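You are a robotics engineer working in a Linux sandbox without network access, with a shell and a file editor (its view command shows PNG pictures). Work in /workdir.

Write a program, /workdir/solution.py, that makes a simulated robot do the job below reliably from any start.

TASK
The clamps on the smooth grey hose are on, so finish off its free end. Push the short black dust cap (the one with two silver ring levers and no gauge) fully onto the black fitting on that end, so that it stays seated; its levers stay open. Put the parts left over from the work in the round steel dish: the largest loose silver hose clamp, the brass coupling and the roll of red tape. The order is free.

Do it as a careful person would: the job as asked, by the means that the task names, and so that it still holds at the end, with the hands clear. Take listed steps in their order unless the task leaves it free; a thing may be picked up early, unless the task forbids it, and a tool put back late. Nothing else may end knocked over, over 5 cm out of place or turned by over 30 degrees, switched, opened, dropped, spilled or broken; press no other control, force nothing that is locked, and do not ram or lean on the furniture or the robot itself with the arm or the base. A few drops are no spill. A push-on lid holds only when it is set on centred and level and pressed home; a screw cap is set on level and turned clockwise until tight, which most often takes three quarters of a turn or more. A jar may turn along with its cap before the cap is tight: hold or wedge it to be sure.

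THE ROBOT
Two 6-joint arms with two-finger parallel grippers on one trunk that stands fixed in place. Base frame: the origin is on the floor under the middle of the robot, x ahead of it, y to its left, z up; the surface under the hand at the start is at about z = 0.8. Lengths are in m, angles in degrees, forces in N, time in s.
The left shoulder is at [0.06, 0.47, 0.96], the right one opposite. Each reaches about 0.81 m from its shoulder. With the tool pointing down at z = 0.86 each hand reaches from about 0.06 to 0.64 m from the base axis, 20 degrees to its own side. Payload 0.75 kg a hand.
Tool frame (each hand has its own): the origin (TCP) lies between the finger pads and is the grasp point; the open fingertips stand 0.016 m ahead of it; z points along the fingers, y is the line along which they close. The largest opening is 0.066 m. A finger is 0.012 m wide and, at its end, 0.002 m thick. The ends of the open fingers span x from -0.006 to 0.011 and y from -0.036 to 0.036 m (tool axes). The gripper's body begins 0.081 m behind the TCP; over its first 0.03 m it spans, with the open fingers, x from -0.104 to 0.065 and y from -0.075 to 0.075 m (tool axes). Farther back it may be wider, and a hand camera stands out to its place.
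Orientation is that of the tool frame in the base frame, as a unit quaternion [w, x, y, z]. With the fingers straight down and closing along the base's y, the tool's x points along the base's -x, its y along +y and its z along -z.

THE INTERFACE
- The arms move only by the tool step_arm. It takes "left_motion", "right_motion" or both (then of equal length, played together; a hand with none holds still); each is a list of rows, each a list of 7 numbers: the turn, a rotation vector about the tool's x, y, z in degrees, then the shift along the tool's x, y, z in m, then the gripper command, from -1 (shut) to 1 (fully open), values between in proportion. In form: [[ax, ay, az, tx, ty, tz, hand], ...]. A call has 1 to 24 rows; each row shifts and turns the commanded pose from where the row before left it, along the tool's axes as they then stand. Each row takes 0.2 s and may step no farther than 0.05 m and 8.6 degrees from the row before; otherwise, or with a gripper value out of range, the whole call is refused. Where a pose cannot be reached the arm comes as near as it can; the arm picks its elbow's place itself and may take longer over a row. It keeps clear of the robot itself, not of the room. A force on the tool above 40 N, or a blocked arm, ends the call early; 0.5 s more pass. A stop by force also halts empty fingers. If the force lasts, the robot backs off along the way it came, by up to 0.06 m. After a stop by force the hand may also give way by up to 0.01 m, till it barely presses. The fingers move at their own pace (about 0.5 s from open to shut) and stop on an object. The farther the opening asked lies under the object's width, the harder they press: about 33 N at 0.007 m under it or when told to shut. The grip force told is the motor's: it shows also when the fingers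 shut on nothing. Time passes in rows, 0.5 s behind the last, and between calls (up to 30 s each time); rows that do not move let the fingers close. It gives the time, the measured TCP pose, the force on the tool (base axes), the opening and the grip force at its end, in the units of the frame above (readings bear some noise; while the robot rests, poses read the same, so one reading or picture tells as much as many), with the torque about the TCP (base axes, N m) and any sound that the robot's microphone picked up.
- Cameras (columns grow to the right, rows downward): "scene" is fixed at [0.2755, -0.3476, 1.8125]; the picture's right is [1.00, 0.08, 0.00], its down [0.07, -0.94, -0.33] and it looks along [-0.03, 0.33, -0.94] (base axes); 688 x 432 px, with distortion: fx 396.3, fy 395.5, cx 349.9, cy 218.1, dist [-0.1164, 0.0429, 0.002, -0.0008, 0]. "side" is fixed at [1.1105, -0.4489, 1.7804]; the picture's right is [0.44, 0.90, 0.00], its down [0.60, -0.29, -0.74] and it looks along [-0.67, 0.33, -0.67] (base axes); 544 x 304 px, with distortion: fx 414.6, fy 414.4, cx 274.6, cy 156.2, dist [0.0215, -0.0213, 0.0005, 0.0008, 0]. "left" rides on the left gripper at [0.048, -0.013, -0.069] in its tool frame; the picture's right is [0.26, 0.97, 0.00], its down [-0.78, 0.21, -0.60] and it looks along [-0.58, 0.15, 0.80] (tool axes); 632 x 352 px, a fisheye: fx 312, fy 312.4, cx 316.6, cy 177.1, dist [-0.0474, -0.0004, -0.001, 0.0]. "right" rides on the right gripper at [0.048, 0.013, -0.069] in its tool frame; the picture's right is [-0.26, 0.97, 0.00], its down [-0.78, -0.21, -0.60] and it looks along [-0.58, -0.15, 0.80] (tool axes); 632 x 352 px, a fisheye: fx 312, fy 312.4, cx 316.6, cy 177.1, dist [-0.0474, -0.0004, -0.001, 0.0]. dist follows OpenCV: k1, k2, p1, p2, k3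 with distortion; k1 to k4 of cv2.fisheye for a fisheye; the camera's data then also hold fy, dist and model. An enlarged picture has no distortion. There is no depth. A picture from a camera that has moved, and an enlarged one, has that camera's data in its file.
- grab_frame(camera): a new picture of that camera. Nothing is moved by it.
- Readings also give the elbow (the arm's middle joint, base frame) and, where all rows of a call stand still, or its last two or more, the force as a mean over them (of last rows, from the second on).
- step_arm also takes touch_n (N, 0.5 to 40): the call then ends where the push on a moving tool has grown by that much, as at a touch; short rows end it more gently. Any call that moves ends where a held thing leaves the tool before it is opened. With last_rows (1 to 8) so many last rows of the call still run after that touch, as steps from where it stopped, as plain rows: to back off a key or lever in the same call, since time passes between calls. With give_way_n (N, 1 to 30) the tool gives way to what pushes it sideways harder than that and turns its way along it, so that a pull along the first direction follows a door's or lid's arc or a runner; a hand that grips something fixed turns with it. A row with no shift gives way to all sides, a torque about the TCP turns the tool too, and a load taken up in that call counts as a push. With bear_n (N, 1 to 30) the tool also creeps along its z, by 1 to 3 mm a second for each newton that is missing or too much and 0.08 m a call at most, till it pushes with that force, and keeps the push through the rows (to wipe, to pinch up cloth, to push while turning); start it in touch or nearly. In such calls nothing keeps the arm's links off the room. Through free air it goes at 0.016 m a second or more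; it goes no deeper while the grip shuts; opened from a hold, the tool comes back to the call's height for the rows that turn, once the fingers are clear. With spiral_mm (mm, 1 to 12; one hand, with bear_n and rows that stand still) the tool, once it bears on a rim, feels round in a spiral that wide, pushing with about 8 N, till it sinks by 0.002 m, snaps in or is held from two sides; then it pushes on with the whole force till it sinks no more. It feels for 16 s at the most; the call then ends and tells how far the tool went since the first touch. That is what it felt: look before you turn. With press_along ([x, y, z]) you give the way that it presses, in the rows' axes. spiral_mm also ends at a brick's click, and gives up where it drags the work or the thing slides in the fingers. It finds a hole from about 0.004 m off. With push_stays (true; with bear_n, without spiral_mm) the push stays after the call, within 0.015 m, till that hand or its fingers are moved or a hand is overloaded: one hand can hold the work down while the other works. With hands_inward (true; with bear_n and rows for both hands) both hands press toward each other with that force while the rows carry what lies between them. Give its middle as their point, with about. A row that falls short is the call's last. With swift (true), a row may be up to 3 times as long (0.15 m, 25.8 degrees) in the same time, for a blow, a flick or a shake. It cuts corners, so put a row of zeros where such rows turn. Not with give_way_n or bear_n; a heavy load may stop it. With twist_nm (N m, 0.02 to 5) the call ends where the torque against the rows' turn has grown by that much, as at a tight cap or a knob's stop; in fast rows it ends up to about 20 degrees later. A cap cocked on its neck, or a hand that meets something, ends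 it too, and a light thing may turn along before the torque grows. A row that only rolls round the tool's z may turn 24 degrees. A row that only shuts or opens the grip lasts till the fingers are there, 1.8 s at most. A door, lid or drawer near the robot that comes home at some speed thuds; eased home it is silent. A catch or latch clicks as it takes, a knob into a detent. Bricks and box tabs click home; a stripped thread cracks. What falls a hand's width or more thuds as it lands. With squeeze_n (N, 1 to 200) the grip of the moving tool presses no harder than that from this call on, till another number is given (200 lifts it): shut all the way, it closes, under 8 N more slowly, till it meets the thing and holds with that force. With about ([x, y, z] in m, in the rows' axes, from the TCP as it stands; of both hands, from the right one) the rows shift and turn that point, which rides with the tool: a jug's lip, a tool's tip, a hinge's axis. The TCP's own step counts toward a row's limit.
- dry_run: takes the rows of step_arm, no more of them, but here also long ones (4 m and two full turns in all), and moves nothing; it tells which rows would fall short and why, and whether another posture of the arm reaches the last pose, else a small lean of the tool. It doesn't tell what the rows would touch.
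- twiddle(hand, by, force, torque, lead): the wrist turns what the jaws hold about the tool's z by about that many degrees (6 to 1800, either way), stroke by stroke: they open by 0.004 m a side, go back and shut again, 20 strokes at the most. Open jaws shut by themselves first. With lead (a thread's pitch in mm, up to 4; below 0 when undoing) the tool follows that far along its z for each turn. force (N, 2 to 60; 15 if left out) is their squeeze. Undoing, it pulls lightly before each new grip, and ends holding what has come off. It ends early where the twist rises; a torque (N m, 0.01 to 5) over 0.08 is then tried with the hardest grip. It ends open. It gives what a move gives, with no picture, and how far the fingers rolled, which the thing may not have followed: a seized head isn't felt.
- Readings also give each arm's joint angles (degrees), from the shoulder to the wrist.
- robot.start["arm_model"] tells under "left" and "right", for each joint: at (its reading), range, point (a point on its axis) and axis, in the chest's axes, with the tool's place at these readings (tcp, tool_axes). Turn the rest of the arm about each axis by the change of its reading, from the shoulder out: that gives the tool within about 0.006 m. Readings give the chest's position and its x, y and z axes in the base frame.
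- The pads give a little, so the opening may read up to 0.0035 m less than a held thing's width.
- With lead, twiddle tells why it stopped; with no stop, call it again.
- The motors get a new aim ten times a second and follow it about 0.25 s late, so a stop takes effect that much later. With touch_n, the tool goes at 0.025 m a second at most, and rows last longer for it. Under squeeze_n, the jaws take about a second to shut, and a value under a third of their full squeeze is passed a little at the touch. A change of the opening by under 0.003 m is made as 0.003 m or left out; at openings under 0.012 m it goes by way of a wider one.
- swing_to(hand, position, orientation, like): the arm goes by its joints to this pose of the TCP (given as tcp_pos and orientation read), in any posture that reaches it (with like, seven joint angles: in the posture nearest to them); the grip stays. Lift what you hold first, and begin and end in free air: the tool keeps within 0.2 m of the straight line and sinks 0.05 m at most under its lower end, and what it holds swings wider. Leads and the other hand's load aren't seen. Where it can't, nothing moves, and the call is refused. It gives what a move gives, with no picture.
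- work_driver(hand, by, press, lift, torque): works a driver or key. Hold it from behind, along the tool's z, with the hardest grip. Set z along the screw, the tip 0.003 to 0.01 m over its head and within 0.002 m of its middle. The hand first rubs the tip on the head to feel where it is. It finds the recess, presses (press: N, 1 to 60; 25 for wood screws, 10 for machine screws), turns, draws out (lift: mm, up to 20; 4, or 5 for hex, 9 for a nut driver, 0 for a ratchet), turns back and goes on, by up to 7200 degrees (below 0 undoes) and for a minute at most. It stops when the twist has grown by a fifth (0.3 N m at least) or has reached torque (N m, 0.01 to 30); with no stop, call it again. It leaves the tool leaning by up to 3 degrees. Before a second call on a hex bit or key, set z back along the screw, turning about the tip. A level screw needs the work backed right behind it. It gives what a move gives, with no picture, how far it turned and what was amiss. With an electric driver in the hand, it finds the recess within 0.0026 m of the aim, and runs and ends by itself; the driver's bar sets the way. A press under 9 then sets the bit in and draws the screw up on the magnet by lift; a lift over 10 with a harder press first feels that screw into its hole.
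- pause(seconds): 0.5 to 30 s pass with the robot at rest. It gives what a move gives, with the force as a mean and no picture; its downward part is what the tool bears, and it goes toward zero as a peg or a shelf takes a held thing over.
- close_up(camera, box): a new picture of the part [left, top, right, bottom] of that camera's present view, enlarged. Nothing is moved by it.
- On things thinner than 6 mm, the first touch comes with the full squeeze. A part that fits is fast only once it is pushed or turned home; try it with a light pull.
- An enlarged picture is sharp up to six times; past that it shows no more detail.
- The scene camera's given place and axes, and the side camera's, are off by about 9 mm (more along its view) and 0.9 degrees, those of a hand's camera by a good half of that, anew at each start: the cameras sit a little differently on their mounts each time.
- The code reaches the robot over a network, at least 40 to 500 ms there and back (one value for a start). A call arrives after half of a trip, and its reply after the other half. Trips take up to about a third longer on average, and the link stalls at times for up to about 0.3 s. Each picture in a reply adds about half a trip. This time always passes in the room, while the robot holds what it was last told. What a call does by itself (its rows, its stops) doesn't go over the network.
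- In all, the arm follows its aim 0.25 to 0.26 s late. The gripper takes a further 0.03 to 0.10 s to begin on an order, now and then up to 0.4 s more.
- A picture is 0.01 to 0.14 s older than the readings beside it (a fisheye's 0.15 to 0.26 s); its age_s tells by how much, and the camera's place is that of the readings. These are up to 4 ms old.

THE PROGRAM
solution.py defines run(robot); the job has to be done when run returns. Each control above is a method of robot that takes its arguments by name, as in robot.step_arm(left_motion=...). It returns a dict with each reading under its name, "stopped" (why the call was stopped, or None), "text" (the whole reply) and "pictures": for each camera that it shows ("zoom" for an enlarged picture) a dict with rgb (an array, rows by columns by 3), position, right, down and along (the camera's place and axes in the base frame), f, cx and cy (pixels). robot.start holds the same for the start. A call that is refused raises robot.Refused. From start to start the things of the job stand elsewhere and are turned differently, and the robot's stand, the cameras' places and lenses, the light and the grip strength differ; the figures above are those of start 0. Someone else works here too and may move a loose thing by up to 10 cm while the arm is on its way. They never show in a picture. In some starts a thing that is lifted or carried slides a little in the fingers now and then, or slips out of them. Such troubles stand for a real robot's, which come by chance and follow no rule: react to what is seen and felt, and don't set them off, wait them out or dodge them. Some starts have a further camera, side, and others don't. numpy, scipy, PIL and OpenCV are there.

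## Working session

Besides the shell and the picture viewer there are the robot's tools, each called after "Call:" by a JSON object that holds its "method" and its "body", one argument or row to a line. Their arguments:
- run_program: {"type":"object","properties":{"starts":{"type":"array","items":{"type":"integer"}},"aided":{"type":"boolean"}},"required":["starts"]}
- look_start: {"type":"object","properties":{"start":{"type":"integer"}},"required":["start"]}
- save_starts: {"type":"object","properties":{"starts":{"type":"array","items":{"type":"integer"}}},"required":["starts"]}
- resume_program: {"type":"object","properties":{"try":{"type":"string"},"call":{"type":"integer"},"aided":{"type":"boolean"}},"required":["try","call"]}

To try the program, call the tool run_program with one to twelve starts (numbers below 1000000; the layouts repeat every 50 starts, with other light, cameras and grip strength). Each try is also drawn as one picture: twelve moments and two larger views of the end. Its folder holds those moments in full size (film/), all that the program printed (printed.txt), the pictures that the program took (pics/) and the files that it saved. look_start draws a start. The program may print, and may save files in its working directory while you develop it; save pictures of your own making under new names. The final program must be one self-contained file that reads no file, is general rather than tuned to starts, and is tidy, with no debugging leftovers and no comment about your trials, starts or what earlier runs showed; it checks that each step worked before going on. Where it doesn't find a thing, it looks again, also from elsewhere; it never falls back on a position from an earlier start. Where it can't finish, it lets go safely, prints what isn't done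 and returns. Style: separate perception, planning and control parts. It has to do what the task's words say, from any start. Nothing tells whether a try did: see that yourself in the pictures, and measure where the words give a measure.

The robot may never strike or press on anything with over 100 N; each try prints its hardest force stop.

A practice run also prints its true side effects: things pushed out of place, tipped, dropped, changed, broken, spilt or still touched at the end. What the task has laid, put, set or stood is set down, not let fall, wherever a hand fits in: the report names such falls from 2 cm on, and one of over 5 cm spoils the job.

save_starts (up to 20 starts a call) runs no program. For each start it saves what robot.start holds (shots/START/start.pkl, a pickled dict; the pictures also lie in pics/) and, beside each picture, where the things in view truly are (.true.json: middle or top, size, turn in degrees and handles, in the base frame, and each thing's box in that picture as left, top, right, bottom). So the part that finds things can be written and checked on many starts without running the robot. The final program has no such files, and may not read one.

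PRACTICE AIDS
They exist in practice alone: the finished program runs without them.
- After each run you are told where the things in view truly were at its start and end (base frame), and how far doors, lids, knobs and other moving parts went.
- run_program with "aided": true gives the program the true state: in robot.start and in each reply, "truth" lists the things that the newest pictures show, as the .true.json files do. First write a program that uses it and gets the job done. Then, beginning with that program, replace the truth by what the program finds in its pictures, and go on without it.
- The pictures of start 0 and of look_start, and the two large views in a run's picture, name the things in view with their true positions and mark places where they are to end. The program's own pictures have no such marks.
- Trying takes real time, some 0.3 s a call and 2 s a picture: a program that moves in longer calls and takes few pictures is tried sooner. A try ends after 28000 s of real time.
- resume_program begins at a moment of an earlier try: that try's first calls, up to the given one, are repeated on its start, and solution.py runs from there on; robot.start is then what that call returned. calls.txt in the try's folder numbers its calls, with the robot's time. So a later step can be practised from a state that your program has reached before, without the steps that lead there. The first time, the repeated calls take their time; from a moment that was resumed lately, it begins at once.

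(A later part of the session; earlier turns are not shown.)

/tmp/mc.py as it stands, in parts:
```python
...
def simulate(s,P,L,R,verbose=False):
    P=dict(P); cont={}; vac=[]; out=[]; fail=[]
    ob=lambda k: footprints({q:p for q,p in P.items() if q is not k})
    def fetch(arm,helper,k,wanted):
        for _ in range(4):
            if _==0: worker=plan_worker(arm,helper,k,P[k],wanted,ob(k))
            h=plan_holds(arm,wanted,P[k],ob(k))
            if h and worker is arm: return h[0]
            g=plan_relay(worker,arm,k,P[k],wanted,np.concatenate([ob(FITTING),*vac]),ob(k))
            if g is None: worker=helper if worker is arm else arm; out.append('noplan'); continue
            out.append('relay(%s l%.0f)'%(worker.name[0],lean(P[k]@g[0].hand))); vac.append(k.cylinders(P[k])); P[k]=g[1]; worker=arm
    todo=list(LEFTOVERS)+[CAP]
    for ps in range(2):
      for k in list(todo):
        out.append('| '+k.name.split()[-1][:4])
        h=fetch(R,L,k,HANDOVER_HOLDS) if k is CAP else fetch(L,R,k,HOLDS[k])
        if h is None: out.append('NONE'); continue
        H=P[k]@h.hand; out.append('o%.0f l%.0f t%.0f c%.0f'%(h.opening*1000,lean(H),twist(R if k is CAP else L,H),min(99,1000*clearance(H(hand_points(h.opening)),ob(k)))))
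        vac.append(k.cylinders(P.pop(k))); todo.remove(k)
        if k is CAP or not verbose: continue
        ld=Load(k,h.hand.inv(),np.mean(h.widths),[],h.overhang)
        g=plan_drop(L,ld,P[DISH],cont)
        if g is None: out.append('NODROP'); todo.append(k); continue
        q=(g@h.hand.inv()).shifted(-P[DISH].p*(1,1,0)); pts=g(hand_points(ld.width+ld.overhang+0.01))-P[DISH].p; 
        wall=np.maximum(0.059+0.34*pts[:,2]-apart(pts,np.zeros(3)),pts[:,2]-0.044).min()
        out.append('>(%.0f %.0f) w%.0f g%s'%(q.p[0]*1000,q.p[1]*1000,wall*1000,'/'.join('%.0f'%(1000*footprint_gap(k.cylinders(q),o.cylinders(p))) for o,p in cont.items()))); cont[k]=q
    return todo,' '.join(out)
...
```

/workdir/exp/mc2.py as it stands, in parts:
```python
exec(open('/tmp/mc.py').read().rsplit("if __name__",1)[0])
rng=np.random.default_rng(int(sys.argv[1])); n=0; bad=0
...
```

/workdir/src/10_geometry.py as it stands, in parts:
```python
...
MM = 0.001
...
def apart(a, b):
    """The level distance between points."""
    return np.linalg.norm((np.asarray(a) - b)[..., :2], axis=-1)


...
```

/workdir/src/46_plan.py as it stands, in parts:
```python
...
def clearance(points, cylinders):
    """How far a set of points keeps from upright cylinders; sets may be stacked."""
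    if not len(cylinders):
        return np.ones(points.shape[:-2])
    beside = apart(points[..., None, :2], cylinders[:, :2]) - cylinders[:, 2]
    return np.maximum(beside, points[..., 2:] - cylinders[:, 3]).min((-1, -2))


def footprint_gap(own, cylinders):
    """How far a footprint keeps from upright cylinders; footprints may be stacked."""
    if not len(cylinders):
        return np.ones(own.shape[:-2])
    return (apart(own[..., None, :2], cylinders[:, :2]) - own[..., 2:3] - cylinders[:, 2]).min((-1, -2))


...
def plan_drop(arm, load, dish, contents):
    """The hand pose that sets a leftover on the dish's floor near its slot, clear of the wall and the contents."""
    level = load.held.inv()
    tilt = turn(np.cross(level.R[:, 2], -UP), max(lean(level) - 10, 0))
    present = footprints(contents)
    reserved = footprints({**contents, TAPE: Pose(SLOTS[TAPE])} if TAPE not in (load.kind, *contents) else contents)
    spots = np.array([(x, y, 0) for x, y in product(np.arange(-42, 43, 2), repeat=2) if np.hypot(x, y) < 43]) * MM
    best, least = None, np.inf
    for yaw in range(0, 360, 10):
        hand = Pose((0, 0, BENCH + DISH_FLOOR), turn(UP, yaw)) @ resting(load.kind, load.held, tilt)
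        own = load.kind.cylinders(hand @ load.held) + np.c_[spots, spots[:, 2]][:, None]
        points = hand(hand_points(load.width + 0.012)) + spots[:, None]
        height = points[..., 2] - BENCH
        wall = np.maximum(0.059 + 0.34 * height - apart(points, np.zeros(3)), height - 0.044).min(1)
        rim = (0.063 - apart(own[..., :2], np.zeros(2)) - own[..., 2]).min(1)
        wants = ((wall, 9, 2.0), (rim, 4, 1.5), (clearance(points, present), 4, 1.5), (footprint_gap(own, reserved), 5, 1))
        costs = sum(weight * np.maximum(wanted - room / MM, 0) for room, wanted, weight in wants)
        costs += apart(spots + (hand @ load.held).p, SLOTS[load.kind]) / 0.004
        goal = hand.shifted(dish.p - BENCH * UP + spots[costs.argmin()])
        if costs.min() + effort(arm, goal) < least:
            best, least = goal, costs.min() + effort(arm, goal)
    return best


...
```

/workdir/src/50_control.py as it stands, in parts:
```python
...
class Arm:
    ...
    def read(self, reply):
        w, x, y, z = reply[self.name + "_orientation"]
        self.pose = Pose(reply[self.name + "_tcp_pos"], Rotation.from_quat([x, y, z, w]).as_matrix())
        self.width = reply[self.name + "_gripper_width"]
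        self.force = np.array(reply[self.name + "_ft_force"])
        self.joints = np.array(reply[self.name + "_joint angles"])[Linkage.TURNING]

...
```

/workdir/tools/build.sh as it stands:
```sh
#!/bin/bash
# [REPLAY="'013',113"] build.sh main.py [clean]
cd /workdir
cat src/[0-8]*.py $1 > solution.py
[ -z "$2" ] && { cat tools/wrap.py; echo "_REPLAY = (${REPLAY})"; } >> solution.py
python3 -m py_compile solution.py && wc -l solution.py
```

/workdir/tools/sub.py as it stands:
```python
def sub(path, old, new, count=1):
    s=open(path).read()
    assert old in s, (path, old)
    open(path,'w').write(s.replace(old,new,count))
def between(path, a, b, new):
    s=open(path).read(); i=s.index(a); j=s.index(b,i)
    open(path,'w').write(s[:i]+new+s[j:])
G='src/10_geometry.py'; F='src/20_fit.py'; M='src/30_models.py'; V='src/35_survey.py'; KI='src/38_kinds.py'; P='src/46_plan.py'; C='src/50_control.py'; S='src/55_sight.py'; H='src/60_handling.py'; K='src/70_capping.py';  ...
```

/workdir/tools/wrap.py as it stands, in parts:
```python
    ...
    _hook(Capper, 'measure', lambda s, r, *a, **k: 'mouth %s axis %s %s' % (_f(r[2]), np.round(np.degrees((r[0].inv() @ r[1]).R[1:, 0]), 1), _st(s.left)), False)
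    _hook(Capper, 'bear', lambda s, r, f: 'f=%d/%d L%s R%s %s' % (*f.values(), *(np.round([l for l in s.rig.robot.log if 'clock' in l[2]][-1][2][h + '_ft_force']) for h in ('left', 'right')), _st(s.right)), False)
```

```bash
cd /workdir; cat > /tmp/ed.py <<'EOF'
exec(open('tools/sub.py').read())
sub(W, "lambda s, r, f: 'f=%d/%d", "lambda s, r, f, g=0: 'g%s ' % np.round(g, 1) + 'f=%d/%d")
between(P, "        wants = ((wall, 9", "        costs += apart(", """        wants = ((wall, 12, 2.0), (rim, 4, 0.7), (clearance(points, present), 10, 1.5),
                 (footprint_gap(own, reserved), 14, 1.0))
        costs = sum(weight * np.maximum(wanted - room / MM, 0) ** 2 / wanted for room, wanted, weight in wants)
""")
sub('/tmp/mc.py', ",[],h.overhang)", ",[])")
sub('/tmp/mc.py', "ld.width+ld.overhang+0.01", "ld.width+0.012")
EOF
cp src/46_plan.py /tmp/46_old.py
python3 - <<'EOF'
s=open('/tmp/mc.py').read().replace(",[],h.overhang)", ",[])").replace("ld.width+ld.overhang+0.01", "ld.width+0.012")
open('/tmp/mc_old.py','w').write(s)
EOF
tools/build.sh src/90_main.py clean; cat /tmp/pl.py | head -20; python3 /tmp/mc_old.py 0 10; python3 /tmp/ed.py; tools/build.sh src/90_main.py clean;  python3 /tmp/mc.py 0 10
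```

```text
1860 solution.py
exec(open('/workdir/tools/dev.py').read())
import time,types
N={'insulating tape':TAPE,'brass coupling':COUPLING,'wide hose clamp':CLAMP,'steel parts dish':DISH,'dust cap':CAP,'cam adapter':FITTING}
def true_places(T):
    out={}
    for n,k in N.items():
        if n not in T: continue
        t=T[n]; c=np.array(t['centre']); c[2]=0.8; yaw=t['yaw']
        if k is CAP: yaw+=90; c+=0.024*heading(yaw)
        if k is FITTING: yaw-=90; c+=0.033*heading(yaw)
        if k is CLAMP: c-=0.0045*heading(yaw)
        out[k]=frame(c,heading(yaw))@k.rest
    return out
if __name__=='__main__':
  import collections
  R=collections.defaultdict(list)
  for s in range(40):
    T=truth(s)
    for n,t in T.items():
        if 'size' in t: R[n].append(t['centre'][:2])
0  | coup o66 l8 t-32 c13 >(36 6) w9 g | clam o58 l0 t29 c32 >(0 -36) w9 g10 | tape relay(r l0) o34 l0 t5 c35 >(-18 22) w9 g4/-0 | cap o56 l18 t-57 c99 3s
1  | coup o66 l0 t29 c12 >(32 0) w10 g | clam o58 l0 t36 c18 >(-4 -30) w10 g2 | tape relay(r l0) o34 l0 t-1 c25 >(-18 22) w13 g3/2 | cap o56 l20 t-63 c99 3s
2  | coup o66 l0 t-13 c16 >(32 0) w10 g | clam o58 l0 t-48 c34 >(-12 -36) w10 g3 | tape relay(r l0) o34 l0 t-7 c27 >(-20 20) w12 g4/3 | cap o56 l18 t-60 c99 3s
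3  | coup o66 l0 t-22 c23 >(36 6) w9 g | clam o58 l0 t34 c50 >(0 -36) w9 g10 | tape o34 l16 t-3 c38 >(-18 22) w9 g4/-0 | cap o56 l18 t-57 c99 3s
4  | coup o47 l0 t27 c20 >(32 4) w12 g | clam o58 l0 t2 c14 >(-4 -38) w9 g5 | tape relay(r l16) o34 l0 t9 c32 >(-14 24) w13 g2/2 | cap o56 l18 t-60 c79 3s
5  | coup o66 l0 t44 c37 >(32 0) w10 g | clam o58 l0 t2 c32 >(-2 -26) w10 g-2 | tape relay(r l0) o34 l0 t-3 c27 >(-14 24) w17 g-1/-1 | cap o56 l18 t-60 c99 3s
6  | coup o66 l0 t49 c21 >(36 6) w9 g | clam o58 l32 t119 c10 >(0 -30) w11 g7 | tape o34 l24 t-35 c12 >(-18 22) w16 g4/3 | cap o56 l18 t-60 c99 3s
7  | coup o47 l0 t-2 c13 >(32 6) w10 g | clam o58 l24 t-31 c35 >(-12 -36) w10 g4 | tape relay(r l0) o34 l0 t-7 c38 >(-20 20) w12 g6/3 | cap o56 l18 t-57 c99 3s
8  | coup o66 l0 t-84 c34 >(32 0) w10 g | clam o58 l32 t-55 c31 >(-12 -36) w11 g4 | tape relay(r l0) o34 l0 t-20 c33 >(-20 20) w12 g4/5 | cap o56 l18 t-56 c99 3s
9  | coup o66 l8 t-72 c12 >(36 6) w11 g | clam relay(r l0) o58 l0 t-49 c15 >(-4 -34) w9 g3 | tape relay(r l0) o34 l0 t2 c35 >(-20 20) w12 g6/2 | cap o56 l18 t-57 c99 3s
1861 solution.py
0  | coup o66 l8 t-32 c13 >(34 -6) w11 g | clam o58 l0 t29 c32 >(-6 -30) w7 g1 | tape relay(r l0) o34 l0 t5 c35 >(-14 28) w11 g7/7 | cap o56 l18 t-57 c99 3s
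1  | coup o66 l0 t29 c12 >(30 -10) w9 g | clam o58 l0 t36 c18 >(-12 -30) w6 g0 | tape relay(r l0) o34 l0 t-1 c25 >(-14 28) w18 g7/6 | cap o56 l20 t-63 c99 3s
2  | coup o66 l0 t-13 c16 >(30 -10) w9 g | clam o58 l0 t-48 c34 >(-20 -32) w8 g0 | tape relay(r l0) o34 l0 t-7 c27 >(-14 26) w13 g6/6 | cap o56 l18 t-60 c99 3s
3  | coup o66 l0 t-22 c23 >(30 -10) w9 g | clam o58 l0 t34 c50 >(-10 -28) w8 g-2 | tape o34 l16 t-3 c38 >(-12 28) w15 g5/4 | cap o56 l18 t-57 c99 3s
4  | coup o47 l0 t27 c20 >(34 2) w10 g | clam o58 l0 t2 c14 >(-6 -32) w9 g2 | tape relay(r l16) o34 l0 t9 c32 >(-16 26) w12 g7/7 | cap o56 l18 t-60 c79 3s
5  | coup o66 l0 t44 c37 >(30 -10) w9 g | clam o58 l0 t2 c32 >(-10 -28) w8 g-2 | tape relay(r l0) o34 l0 t-3 c27 >(-12 30) w20 g6/6 | cap o56 l18 t-60 c99 3s
6  | coup o66 l0 t49 c21 >(30 -10) w9 g | clam o58 l32 t119 c10 >(-12 -32) w6 g1 | tape o34 l24 t-35 c12 >(-14 26) w16 g6/6 | cap o56 l18 t-60 c99 3s
7  | coup o47 l0 t-2 c13 >(34 2) w10 g | clam o58 l24 t-31 c35 >(-6 -32) w10 g2 | tape relay(r l0) o34 l0 t-7 c38 >(-16 26) w16 g7/7 | cap o56 l18 t-57 c99 3s
8  | coup o66 l0 t-84 c34 >(30 -10) w9 g | clam o58 l32 t-55 c31 >(-20 -34) w11 g2 | tape relay(r l0) o34 l0 t-20 c33 >(-16 26) w12 g8/8 | cap o56 l18 t-56 c99 2s
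9  | coup o66 l8 t-72 c12 >(38 6) w9 g | clam relay(r l0) o58 l0 t-49 c15 >(-4 -36) w8 g6 | tape relay(r l0) o34 l0 t2 c35 >(-20 24) w12 g8/6 | cap o56 l18 t-57 c99 2s
```

```bash
cd /workdir; python3 - <<'EOF'
exec(open('tools/sub.py').read())
between(P, "        wants = ((wall, 12", "        costs = sum(", """        wants = ((wall, 12, 3.0), (rim, 4, 0.7), (clearance(points, present), 8, 1.5),
                 (footprint_gap(own, reserved), 10, 1.0), (footprint_gap(own, present), 6, 1.5))
""")
EOF
tools/build.sh src/90_main.py clean;  python3 /tmp/mc.py 0 10; cp /tmp/mc.py exp/mc.py; tools/build.sh src/90_main.py
```

```text
1861 solution.py
0  | coup o66 l8 t-32 c13 >(36 0) w10 g | clam o58 l0 t29 c32 >(-4 -30) w9 g5 | tape relay(r l0) o34 l0 t5 c35 >(-20 24) w12 g9/4 | cap o56 l18 t-57 c99 4s
1  | coup o66 l0 t29 c12 >(28 -10) w11 g | clam o58 l0 t36 c18 >(-18 -32) w8 g5 | tape relay(r l0) o34 l0 t-1 c25 >(-16 26) w12 g6/6 | cap o56 l20 t-63 c99 3s
2  | coup o66 l0 t-13 c16 >(28 -10) w11 g | clam o58 l0 t-48 c34 >(-26 -32) w8 g4 | tape relay(r l0) o34 l0 t-7 c27 >(-16 26) w12 g6/6 | cap o56 l18 t-60 c99 4s
3  | coup o66 l0 t-22 c23 >(28 -10) w11 g | clam o58 l0 t34 c50 >(-18 -30) w10 g4 | tape o34 l16 t-3 c38 >(-14 26) w13 g4/4 | cap o56 l18 t-57 c99 2s
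4  | coup o47 l0 t27 c20 >(32 0) w11 g | clam o58 l0 t2 c14 >(-6 -40) w8 g5 | tape relay(r l16) o34 l0 t9 c32 >(-16 26) w12 g7/6 | cap o56 l18 t-60 c79 2s
5  | coup o66 l0 t44 c37 >(28 -10) w11 g | clam o58 l0 t2 c32 >(-18 -30) w10 g4 | tape relay(r l0) o34 l0 t-3 c27 >(-14 26) w13 g4/4 | cap o56 l18 t-60 c99 2s
6  | coup o66 l0 t49 c21 >(28 -10) w11 g | clam o58 l32 t119 c10 >(-14 -40) w10 g4 | tape o34 l24 t-35 c12 >(-18 24) w12 g7/5 | cap o56 l18 t-60 c99 2s
7  | coup o47 l0 t-2 c13 >(34 4) w11 g | clam o58 l24 t-31 c35 >(-12 -36) w10 g3 | tape relay(r l0) o34 l0 t-7 c38 >(-18 24) w13 g7/5 | cap o56 l18 t-57 c99 2s
8  | coup o66 l0 t-84 c34 >(28 -10) w11 g | clam o58 l32 t-55 c31 >(-24 -34) w11 g4 | tape relay(r l0) o34 l0 t-20 c33 >(-16 24) w12 g5/7 | cap o56 l18 t-56 c99 2s
9  | coup o66 l8 t-72 c12 >(36 6) w11 g | clam relay(r l0) o58 l0 t-49 c15 >(-6 -36) w9 g6 | tape relay(r l0) o34 l0 t2 c35 >(-20 24) w12 g6/5 | cap o56 l18 t-57 c99 2s
1982 solution.py
```

Call:
{"method": "run_program", "body": {
  "starts": [8,25,12,33,29,4]
}}

```text
start 8: the program ran to its end; ended at 501 s after 292 calls; force stops 0; side effects: none; picture: runs/030_start8/film.png
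truly, at the start (base frame, m): wide hose clamp middle [0.494, 0.014, 0.805], turned -133.0 degrees; steel parts dish middle [0.4, 0.23, 0.821], turned 90.0 degrees; cam adapter middle [0.528, -0.281, 0.817], turned -132.0 degrees; brass coupling middle [0.301, 0.096, 0.814], turned -51.0 degrees; insulating tape middle [0.344, -0.214, 0.809], turned 38.0 degrees; dust cap second cam lever middle [0.391, -0.054, 0.818], turned to 125.0 degrees (shut 0.0, open 125.0); dust cap first cam lever middle [0.391, 0.014, 0.818], turned to 125.0 degrees (shut 0.0, open 125.0); dust cap middle [0.419, -0.02, 0.818], turned 90.0 degrees; nut driver middle [0.578, 0.022, 0.816], turned 94.0 degrees; gauge coupler first cam lever middle [0.559, 0.241, 0.818], turned to 0.0 degrees (shut 0.0, open 125.0); outlet hose middle [0.658, -0.268, 0.847]; test valve lever middle [0.566, 0.315, 0.845], turned to 0.0 degrees (shut 0.0, open 90.0); gauge coupler middle [0.582, 0.29, 0.827], turned -177.0 degrees; gauge coupler second cam lever middle [0.61, 0.243, 0.818], turned to 0.0 degrees (shut 0.0, open 125.0); timber offcut middle [0.69, -0.264, 0.818], turned 90.0 degrees
truly, at the end (base frame, m): wide hose clamp middle [0.369, 0.192, 0.833], turned 3.0 degrees; steel parts dish middle [0.401, 0.23, 0.821], turned 89.0 degrees; cam adapter middle [0.528, -0.289, 0.817], turned -129.0 degrees; brass coupling middle [0.422, 0.209, 0.828], turned 69.0 degrees; insulating tape middle [0.373, 0.242, 0.823], turned -150.0 degrees; dust cap first cam lever middle [0.506, -0.309, 0.826], turned to 125.0 degrees (shut 0.0, open 125.0); wide clamp screw middle [0.385, 0.204, 0.819], turned to 0.0 degrees (shut 0.0, open 720.0); dust cap middle [0.505, -0.265, 0.821], turned -129.0 degrees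; test valve lever middle [0.566, 0.315, 0.845], turned to 0.0 degrees (shut 0.0, open 90.0); battery plug middle [0.635, 0.587, 0.893], turned 90.0 degrees; pump rocker switch middle [0.631, 0.644, 0.869], turned to -12.0 degrees (shut -12.0, open 12.0); dust cap second cam lever middle [0.549, -0.256, 0.816], turned to 125.0 degrees (shut 0.0, open 125.0); gauge coupler middle [0.582, 0.29, 0.827], turned -177.0 degrees; battery isolator knob middle [0.629, 0.711, 0.877], turned to 0.0 degrees (shut 0.0, open 90.0); worn rubber gasket middle [0.655, 0.5, 0.802], turned 90.0 degrees; gauge coupler first cam lever middle [0.559, 0.241, 0.818], turned to 0.0 degrees (shut 0.0, open 125.0)
truly, parts that move: dust cap second cam lever turns from 0 (shut) to 125 (open) degrees: 125 at the start, 125 to 125 on the way, 125 at the end; dust cap first cam lever turns from 0 (shut) to 125 (open) degrees: 125 at the start, 125 to 125 on the way, 125 at the end; gauge coupler first cam lever turns from 0 (shut) to 125 (open) degrees: 0 at the start, 0 to 0 on the way, 0 at the end; test valve lever turns from 0 (shut) to 90 (open) degrees: 0 at the start, 0 to 0 on the way, 0 at the end; gauge coupler second cam lever turns from 0 (shut) to 125 (open) degrees: 0 at the start, 0 to 0 on the way, 0 at the end; pump rocker switch turns from -12 (shut) to 12 (open) degrees: -12 at the start, -12 to -12 on the way, -12 at the end; battery isolator knob turns from 0 (shut) to 90 (open) degrees: 0 at the start, 0 to 0 on the way, 0 at the end; rear clamp screw turns from 0 (shut) to 1980 (open) degrees: 0 at the start, 0 to 0 on the way, 0 at the end
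While dealing with the brass coupling: the brass coupling is not where it was seen.
While dealing with the brass coupling: the brass coupling is not where it was seen.
While dealing with the brass coupling: the brass coupling is not where it was seen.
Not done: the brass coupling is not seen in the dish.

start 25: the program ran to its end; ended at 491 s after 289 calls; force stops 0; side effects: none; picture: runs/030_start25/film.png
truly, at the start (base frame, m): wide hose clamp middle [0.458, 0.023, 0.805], turned 15.0 degrees; steel parts dish middle [0.367, 0.164, 0.821], turned -164.0 degrees; cam adapter middle [0.528, -0.331, 0.817], turned -132.0 degrees; brass coupling middle [0.333, -0.046, 0.814], turned -173.0 degrees; insulating tape middle [0.324, -0.122, 0.809], turned 98.0 degrees; dust cap second cam lever middle [0.391, -0.104, 0.818], turned to 125.0 degrees (shut 0.0, open 125.0); dust cap middle [0.419, -0.07, 0.818], turned 90.0 degrees; dust cap first cam lever middle [0.391, -0.036, 0.818], turned to 125.0 degrees (shut 0.0, open 125.0); wide clamp screw middle [0.475, 0.04, 0.805], turned to -0.0 degrees (shut 0.0, open 720.0); gauge coupler first cam lever middle [0.559, 0.191, 0.818], turned to 0.0 degrees (shut 0.0, open 125.0); test valve lever middle [0.566, 0.265, 0.845], turned to 0.0 degrees (shut 0.0, open 90.0); nut driver middle [0.578, -0.028, 0.816], turned 94.0 degrees; gauge coupler middle [0.582, 0.24, 0.827], turned -177.0 degrees; gauge coupler second cam lever middle [0.61, 0.193, 0.818], turned to 0.0 degrees (shut 0.0, open 125.0); rear clamp screw middle [0.534, -0.359, 0.827], turned to 0.0 degrees (shut 0.0, open 1980.0); pump outlet clamp screw middle [0.684, -0.206, 0.855], turned to 630.0 degrees (shut 0.0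, open 720.0)
truly, at the end (base frame, m): wide hose clamp middle [0.359, 0.128, 0.819], turned -91.0 degrees; steel parts dish middle [0.366, 0.162, 0.821], turned -162.0 degrees; cam adapter middle [0.528, -0.336, 0.817], turned -130.0 degrees; brass coupling middle [0.399, 0.161, 0.828], turned -106.0 degrees; insulating tape middle [0.353, 0.184, 0.829], turned 100.0 degrees; dust cap first cam lever middle [0.505, -0.357, 0.824], turned to 125.0 degrees (shut 0.0, open 125.0); rear clamp screw middle [0.535, -0.365, 0.828], turned to 0.1 degrees (shut 0.0, open 1980.0); dust cap middle [0.506, -0.312, 0.821], turned -130.0 degrees; battery plug middle [0.635, 0.537, 0.893], turned 90.0 degrees; dust cap second cam lever middle [0.549, -0.304, 0.818], turned to 125.0 degrees (shut 0.0, open 125.0); pump rocker switch middle [0.631, 0.594, 0.869], turned to -12.0 degrees (shut -12.0, open 12.0); test valve lever middle [0.566, 0.265, 0.845], turned to 0.0 degrees (shut 0.0, open 90.0); battery lead middle [0.694, 0.643, 0.987]; worn rubber gasket middle [0.655, 0.45, 0.802], turned 90.0 degrees; gauge needle middle [0.583, 0.219, 0.855], turned to 0.0 degrees (shut 0.0, open 270.0); outlet hose middle [0.658, -0.319, 0.848]
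truly, parts that move: dust cap second cam lever turns from 0 (shut) to 125 (open) degrees: 125 at the start, 125 to 125 on the way, 125 at the end; dust cap first cam lever turns from 0 (shut) to 125 (open) degrees: 125 at the start, 125 to 125 on the way, 125 at the end; wide clamp screw turns from 0 (shut) to 720 (open) degrees: -0 at the start, -0 to -0 on the way, 0 at the end; gauge coupler first cam lever turns from 0 (shut) to 125 (open) degrees: 0 at the start, 0 to 0 on the way, 0 at the end; test valve lever turns from 0 (shut) to 90 (open) degrees: 0 at the start, 0 to 0 on the way, 0 at the end; gauge coupler second cam lever turns from 0 (shut) to 125 (open) degrees: 0 at the start, 0 to 0 on the way, 0 at the end; rear clamp screw turns from 0 (shut) to 1980 (open) degrees: 0 at the start, 0 to 0.1 on the way, 0.1 at the end; pump outlet clamp screw turns from 0 (shut) to 720 (open) degrees: 630 at the start, 630 to 630 on the way, 630 at the end

start 12: the program ran to its end; ended at 413 s after 261 calls; force stops 0; side effects: none; picture: runs/030_start12/film.png
truly, at the start (base frame, m): wide hose clamp middle [0.48, 0.089, 0.805], turned -78.0 degrees; steel parts dish middle [0.441, 0.253, 0.821], turned 146.0 degrees; cam adapter middle [0.528, -0.281, 0.817], turned -132.0 degrees; brass coupling middle [0.371, 0.083, 0.814], turned 164.0 degrees; insulating tape middle [0.394, -0.148, 0.809], turned 177.0 degrees; dust cap first cam lever middle [0.391, 0.014, 0.818], turned to 125.0 degrees (shut 0.0, open 125.0); dust cap middle [0.419, -0.02, 0.818], turned 90.0 degrees; dust cap second cam lever middle [0.391, -0.054, 0.818], turned to 125.0 degrees (shut 0.0, open 125.0); nut driver middle [0.578, 0.022, 0.816],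 turned 94.0 degrees; gauge coupler first cam lever middle [0.559, 0.241, 0.818], turned to 0.0 degrees (shut 0.0, open 125.0); test valve lever middle [0.566, 0.315, 0.845], turned to 0.0 degrees (shut 0.0, open 90.0); gauge coupler middle [0.582, 0.29, 0.827], turned -177.0 degrees; gauge coupler second cam lever middle [0.61, 0.243, 0.818], turned to 0.0 degrees (shut 0.0, open 125.0); rear clamp screw middle [0.534, -0.309, 0.827], turned to 0.0 degrees (shut 0.0, open 1980.0)
truly, at the end (base frame, m): wide hose clamp middle [0.405, 0.226, 0.819], turned -9.0 degrees; steel parts dish middle [0.431, 0.254, 0.821], turned 144.0 degrees; cam adapter middle [0.528, -0.292, 0.817], turned -128.0 degrees; brass coupling middle [0.453, 0.246, 0.828], turned -112.0 degrees; insulating tape middle [0.409, 0.277, 0.829], turned -167.0 degrees; dust cap first cam lever middle [0.506, -0.313, 0.821], turned to 125.0 degrees (shut 0.0, open 125.0); wide clamp screw middle [0.428, 0.235, 0.819], turned to 0.0 degrees (shut 0.0, open 720.0); rear clamp screw middle [0.536, -0.32, 0.829], turned to 0.0 degrees (shut 0.0, open 1980.0); test valve lever middle [0.566, 0.315, 0.845], turned to 0.0 degrees (shut 0.0, open 90.0); battery plug middle [0.635, 0.587, 0.893], turned 90.0 degrees; dust cap middle [0.505, -0.268, 0.821], turned -128.0 degrees; pump rocker switch middle [0.631, 0.644, 0.869], turned to -12.0 degrees (shut -12.0, open 12.0); dust cap second cam lever middle [0.549, -0.258, 0.82], turned to 125.0 degrees (shut 0.0, open 125.0); gauge coupler middle [0.582, 0.29, 0.827], turned -177.0 degrees; battery isolator knob middle [0.629, 0.711, 0.877], turned to 0.0 degrees (shut 0.0, open 90.0); worn rubber gasket middle [0.655, 0.5, 0.802], turned 90.0 degrees
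truly, parts that move: dust cap first cam lever turns from 0 (shut) to 125 (open) degrees: 125 at the start, 125 to 125 on the way, 125 at the end; dust cap second cam lever turns from 0 (shut) to 125 (open) degrees: 125 at the start, 125 to 125 on the way, 125 at the end; gauge coupler first cam lever turns from 0 (shut) to 125 (open) degrees: 0 at the start, 0 to 0 on the way, 0 at the end; test valve lever turns from 0 (shut) to 90 (open) degrees: 0 at the start, 0 to 0 on the way, 0 at the end; gauge coupler second cam lever turns from 0 (shut) to 125 (open) degrees: 0 at the start, 0 to 0 on the way, 0 at the end; rear clamp screw turns from 0 (shut) to 1980 (open) degrees: 0 at the start, 0 to 0 on the way, 0 at the end; pump rocker switch turns from -12 (shut) to 12 (open) degrees: -12 at the start, -12 to -12 on the way, -12 at the end; battery isolator knob turns from 0 (shut) to 90 (open) degrees: 0 at the start, 0 to 0 on the way, 0 at the end

start 33: the program ran to its end; ended at 422 s after 249 calls; force stops 0; side effects: none; picture: runs/030_start33/film.png
truly, at the start (base frame, m): wide hose clamp middle [0.483, 0.034, 0.805], turned 97.0 degrees; steel parts dish middle [0.431, 0.185, 0.821], turned -155.0 degrees; cam adapter middle [0.528, -0.33, 0.817], turned -132.0 degrees; brass coupling middle [0.331, -0.037, 0.814], turned -5.0 degrees; insulating tape middle [0.319, -0.163, 0.809], turned 47.0 degrees; dust cap first cam lever middle [0.391, -0.035, 0.818], turned to 125.0 degrees (shut 0.0, open 125.0); wide clamp screw middle [0.469, 0.053, 0.805], turned to -0.0 degrees (shut 0.0, open 720.0); dust cap middle [0.419, -0.07, 0.818], turned 90.0 degrees; dust cap second cam lever middle [0.391, -0.104, 0.818], turned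 to 125.0 degrees (shut 0.0, open 125.0); nut driver middle [0.578, -0.028, 0.816], turned 94.0 degrees; gauge coupler first cam lever middle [0.559, 0.191, 0.818], turned to 0.0 degrees (shut 0.0, open 125.0); test valve lever middle [0.566, 0.265, 0.845], turned to 0.0 degrees (shut 0.0, open 90.0); gauge coupler middle [0.582, 0.24, 0.827], turned -177.0 degrees; gauge coupler second cam lever middle [0.61, 0.193, 0.818], turned to 0.0 degrees (shut 0.0, open 125.0); rear clamp screw middle [0.534, -0.359, 0.827], turned to 0.0 degrees (shut 0.0, open 1980.0); spare clamp screw middle [0.66, 0.296, 0.809], turned to 0.0 degrees (shut 0.0, open 720.0)
truly, at the end (base frame, m): wide hose clamp middle [0.417, 0.156, 0.819], turned -152.0 degrees; steel parts dish middle [0.423, 0.189, 0.821], turned -159.0 degrees; cam adapter middle [0.527, -0.335, 0.817], turned -130.0 degrees; brass coupling middle [0.457, 0.199, 0.828], turned 44.0 degrees; insulating tape middle [0.396, 0.205, 0.823], turned 112.0 degrees; dust cap first cam lever middle [0.505, -0.355, 0.825], turned to 125.0 degrees (shut 0.0, open 125.0); rear clamp screw middle [0.534, -0.363, 0.828], turned to 0.0 degrees (shut 0.0, open 1980.0); dust cap middle [0.505, -0.311, 0.821], turned -130.0 degrees; battery plug middle [0.635, 0.538, 0.893], turned 90.0 degrees; pump rocker switch middle [0.631, 0.595, 0.869], turned to -12.0 degrees (shut -12.0, open 12.0); dust cap second cam lever middle [0.549, -0.303, 0.817], turned to 125.0 degrees (shut 0.0, open 125.0); test valve lever middle [0.566, 0.265, 0.845], turned to 0.0 degrees (shut 0.0, open 90.0); battery isolator knob middle [0.629, 0.661, 0.877], turned to 0.0 degrees (shut 0.0, open 90.0); battery lead middle [0.694, 0.643, 0.987]; worn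 rubber gasket middle [0.655, 0.45, 0.802], turned 90.0 degrees; wide clamp screw middle [0.405, 0.135, 0.819], turned to 0.0 degrees (shut 0.0, open 720.0)
truly, parts that move: dust cap first cam lever turns from 0 (shut) to 125 (open) degrees: 125 at the start, 124.9 to 125 on the way, 125 at the end; wide clamp screw turns from 0 (shut) to 720 (open) degrees: -0 at the start, -0 to -0 on the way, 0 at the end; dust cap second cam lever turns from 0 (shut) to 125 (open) degrees: 125 at the start, 125 to 125 on the way, 125 at the end; gauge coupler first cam lever turns from 0 (shut) to 125 (open) degrees: 0 at the start, 0 to 0 on the way, 0 at the end; test valve lever turns from 0 (shut) to 90 (open) degrees: 0 at the start, 0 to 0 on the way, 0 at the end; gauge coupler second cam lever turns from 0 (shut) to 125 (open) degrees: 0 at the start, 0 to 0 on the way, 0 at the end; rear clamp screw turns from 0 (shut) to 1980 (open) degrees: 0 at the start, 0 to 0 on the way, 0 at the end; spare clamp screw turns from 0 (shut) to 720 (open) degrees: 0 at the start, 0 to 0 on the way, 0 at the end

start 29: the program ran to its end; ended at 380 s after 230 calls; force stops 0; side effects: none; picture: runs/030_start29/film.png
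truly, at the start (base frame, m): wide hose clamp middle [0.435, 0.03, 0.805], turned -88.0 degrees; steel parts dish middle [0.384, 0.281, 0.821], turned -179.0 degrees; cam adapter middle [0.478, -0.231, 0.817], turned -132.0 degrees; brass coupling middle [0.26, 0.132, 0.814], turned -146.0 degrees; insulating tape middle [0.325, -0.168, 0.809], turned 16.0 degrees; dust cap first cam lever middle [0.341, 0.064, 0.818], turned to 125.0 degrees (shut 0.0, open 125.0); dust cap middle [0.369, 0.03, 0.818], turned 90.0 degrees; dust cap second cam lever middle [0.341, -0.004, 0.818], turned to 125.0 degrees (shut 0.0, open 125.0); nut driver middle [0.528, 0.072, 0.816], turned 94.0 degrees; gauge coupler first cam lever middle [0.509, 0.291, 0.818], turned to 0.0 degrees (shut 0.0, open 125.0); test valve lever middle [0.516, 0.365, 0.845], turned to 0.0 degrees (shut 0.0, open 90.0); gauge coupler middle [0.532, 0.34, 0.827], turned -177.0 degrees; gauge coupler second cam lever middle [0.56, 0.293, 0.818], turned to 0.0 degrees (shut 0.0, open 125.0); rear clamp screw middle [0.484, -0.259, 0.827], turned to 0.0 degrees (shut 0.0, open 1980.0); outlet hose middle [0.608, -0.218, 0.847]
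truly, at the end (base frame, m): wide hose clamp middle [0.362, 0.262, 0.819], turned 160.0 degrees; steel parts dish middle [0.381, 0.29, 0.821], turned -174.0 degrees; cam adapter middle [0.478, -0.235, 0.817], turned -131.0 degrees; brass coupling middle [0.41, 0.294, 0.828], turned -108.0 degrees; insulating tape middle [0.363, 0.314, 0.823], turned 25.0 degrees; test valve lever middle [0.516, 0.365, 0.845], turned to 0.0 degrees (shut 0.0, open 90.0); wide clamp screw middle [0.338, 0.257, 0.819], turned to 0.0 degrees (shut 0.0, open 720.0); gauge needle middle [0.533, 0.319, 0.855], turned to 0.0 degrees (shut 0.0, open 270.0); battery plug middle [0.585, 0.637, 0.893], turned 90.0 degrees; dust cap first cam lever middle [0.455, -0.255, 0.825], turned to 125.0 degrees (shut 0.0, open 125.0); gauge coupler middle [0.532, 0.34, 0.827], turned -177.0 degrees; gauge coupler first cam lever middle [0.509, 0.291, 0.818], turned to 0.0 degrees (shut 0.0, open 125.0); pump rocker switch middle [0.581, 0.694, 0.869], turned to -12.0 degrees (shut -12.0, open 12.0); worn rubber gasket middle [0.605, 0.55, 0.802], turned 90.0 degrees; dust cap middle [0.456, -0.21, 0.821], turned -130.0 degrees; gauge coupler second cam lever middle [0.56, 0.293, 0.818], turned to 0.0 degrees (shut 0.0, open 125.0)
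truly, parts that move: dust cap first cam lever turns from 0 (shut) to 125 (open) degrees: 125 at the start, 125 to 125 on the way, 125 at the end; dust cap second cam lever turns from 0 (shut) to 125 (open) degrees: 125 at the start, 124.9 to 125 on the way, 125 at the end; gauge coupler first cam lever turns from 0 (shut) to 125 (open) degrees: 0 at the start, 0 to 0 on the way, 0 at the end; test valve lever turns from 0 (shut) to 90 (open) degrees: 0 at the start, 0 to 0 on the way, 0 at the end; gauge coupler second cam lever turns from 0 (shut) to 125 (open) degrees: 0 at the start, 0 to 0 on the way, 0 at the end; rear clamp screw turns from 0 (shut) to 1980 (open) degrees: 0 at the start, 0 to 0.3 on the way, 0.3 at the end; pump rocker switch turns from -12 (shut) to 12 (open) degrees: -12 at the start, -12 to -12 on the way, -12 at the end; battery isolator knob turns from 0 (shut) to 90 (open) degrees: 0 at the start, 0 to 0 on the way, 0 at the end

start 4: the program ran to its end; ended at 420 s after 249 calls; force stops 1, the hardest at 40 N; side effects: none; picture: runs/030_start4/film.png
truly, at the start (base frame, m): wide hose clamp middle [0.399, 0.062, 0.805], turned -28.0 degrees; steel parts dish middle [0.329, 0.209, 0.821], turned -179.0 degrees; cam adapter middle [0.478, -0.281, 0.817], turned -132.0 degrees; brass coupling middle [0.31, 0.057, 0.814], turned 147.0 degrees; insulating tape middle [0.302, -0.142, 0.809], turned 115.0 degrees; dust cap first cam lever middle [0.341, 0.014, 0.819], turned to 125.0 degrees (shut 0.0, open 125.0); wide clamp screw middle [0.422, 0.063, 0.805], turned to -0.0 degrees (shut 0.0, open 720.0); dust cap middle [0.369, -0.02, 0.818], turned 90.0 degrees; dust cap second cam lever middle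 [0.341, -0.055, 0.818], turned to 125.0 degrees (shut 0.0, open 125.0); nut driver middle [0.528, 0.022, 0.816], turned 94.0 degrees; gauge coupler first cam lever middle [0.509, 0.241, 0.818], turned to 0.0 degrees (shut 0.0, open 125.0); test valve lever middle [0.516, 0.315, 0.845], turned to 0.0 degrees (shut 0.0, open 90.0); gauge coupler middle [0.532, 0.29, 0.827], turned -177.0 degrees; gauge coupler second cam lever middle [0.56, 0.243, 0.818], turned to 0.0 degrees (shut 0.0, open 125.0); rear clamp screw middle [0.484, -0.309, 0.827], turned to 0.0 degrees (shut 0.0, open 1980.0); hose clamp middle [0.622, 0.36, 0.809], turned -170.0 degrees
truly, at the end (base frame, m): wide hose clamp middle [0.325, 0.174, 0.819], turned -78.0 degrees; steel parts dish middle [0.329, 0.209, 0.821], turned -179.0 degrees; cam adapter middle [0.48, -0.291, 0.817], turned -129.0 degrees; brass coupling middle [0.36, 0.217, 0.828], turned -123.0 degrees; insulating tape middle [0.311, 0.235, 0.823], turned 132.0 degrees; dust cap first cam lever middle [0.458, -0.311, 0.826], turned to 125.0 degrees (shut 0.0, open 125.0); rear clamp screw middle [0.487, -0.319, 0.828], turned to 0.2 degrees (shut 0.0, open 1980.0); battery plug middle [0.585, 0.587, 0.893], turned 90.0 degrees; test valve lever middle [0.516, 0.315, 0.845], turned to 0.0 degrees (shut 0.0, open 90.0); dust cap middle [0.457, -0.267, 0.821], turned -129.0 degrees; pump rocker switch middle [0.581, 0.644, 0.869], turned to -12.0 degrees (shut -12.0, open 12.0); gauge needle middle [0.533, 0.269, 0.855], turned to 0.0 degrees (shut 0.0, open 270.0); dust cap second cam lever middle [0.501, -0.258, 0.815], turned to 125.0 degrees (shut 0.0, open 125.0); gauge coupler middle [0.532, 0.29, 0.827], turned -177.0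 degrees; worn rubber gasket middle [0.605, 0.5, 0.802], turned 90.0 degrees; battery isolator knob middle [0.58, 0.711, 0.877], turned to 0.0 degrees (shut 0.0, open 90.0)
truly, parts that move: dust cap first cam lever turns from 0 (shut) to 125 (open) degrees: 125 at the start, 125 to 125 on the way, 125 at the end; wide clamp screw turns from 0 (shut) to 720 (open) degrees: -0 at the start, -0 to -0 on the way, 0 at the end; dust cap second cam lever turns from 0 (shut) to 125 (open) degrees: 125 at the start, 125 to 125 on the way, 125 at the end; gauge coupler first cam lever turns from 0 (shut) to 125 (open) degrees: 0 at the start, 0 to 0 on the way, 0 at the end; test valve lever turns from 0 (shut) to 90 (open) degrees: 0 at the start, 0 to 0 on the way, 0 at the end; gauge coupler second cam lever turns from 0 (shut) to 125 (open) degrees: 0 at the start, 0 to 0 on the way, 0 at the end; rear clamp screw turns from 0 (shut) to 1980 (open) degrees: 0 at the start, 0 to 0.2 on the way, 0.2 at the end; pump rocker switch turns from -12 (shut) to 12 (open) degrees: -12 at the start, -12 to -12 on the way, -12 at the end
```

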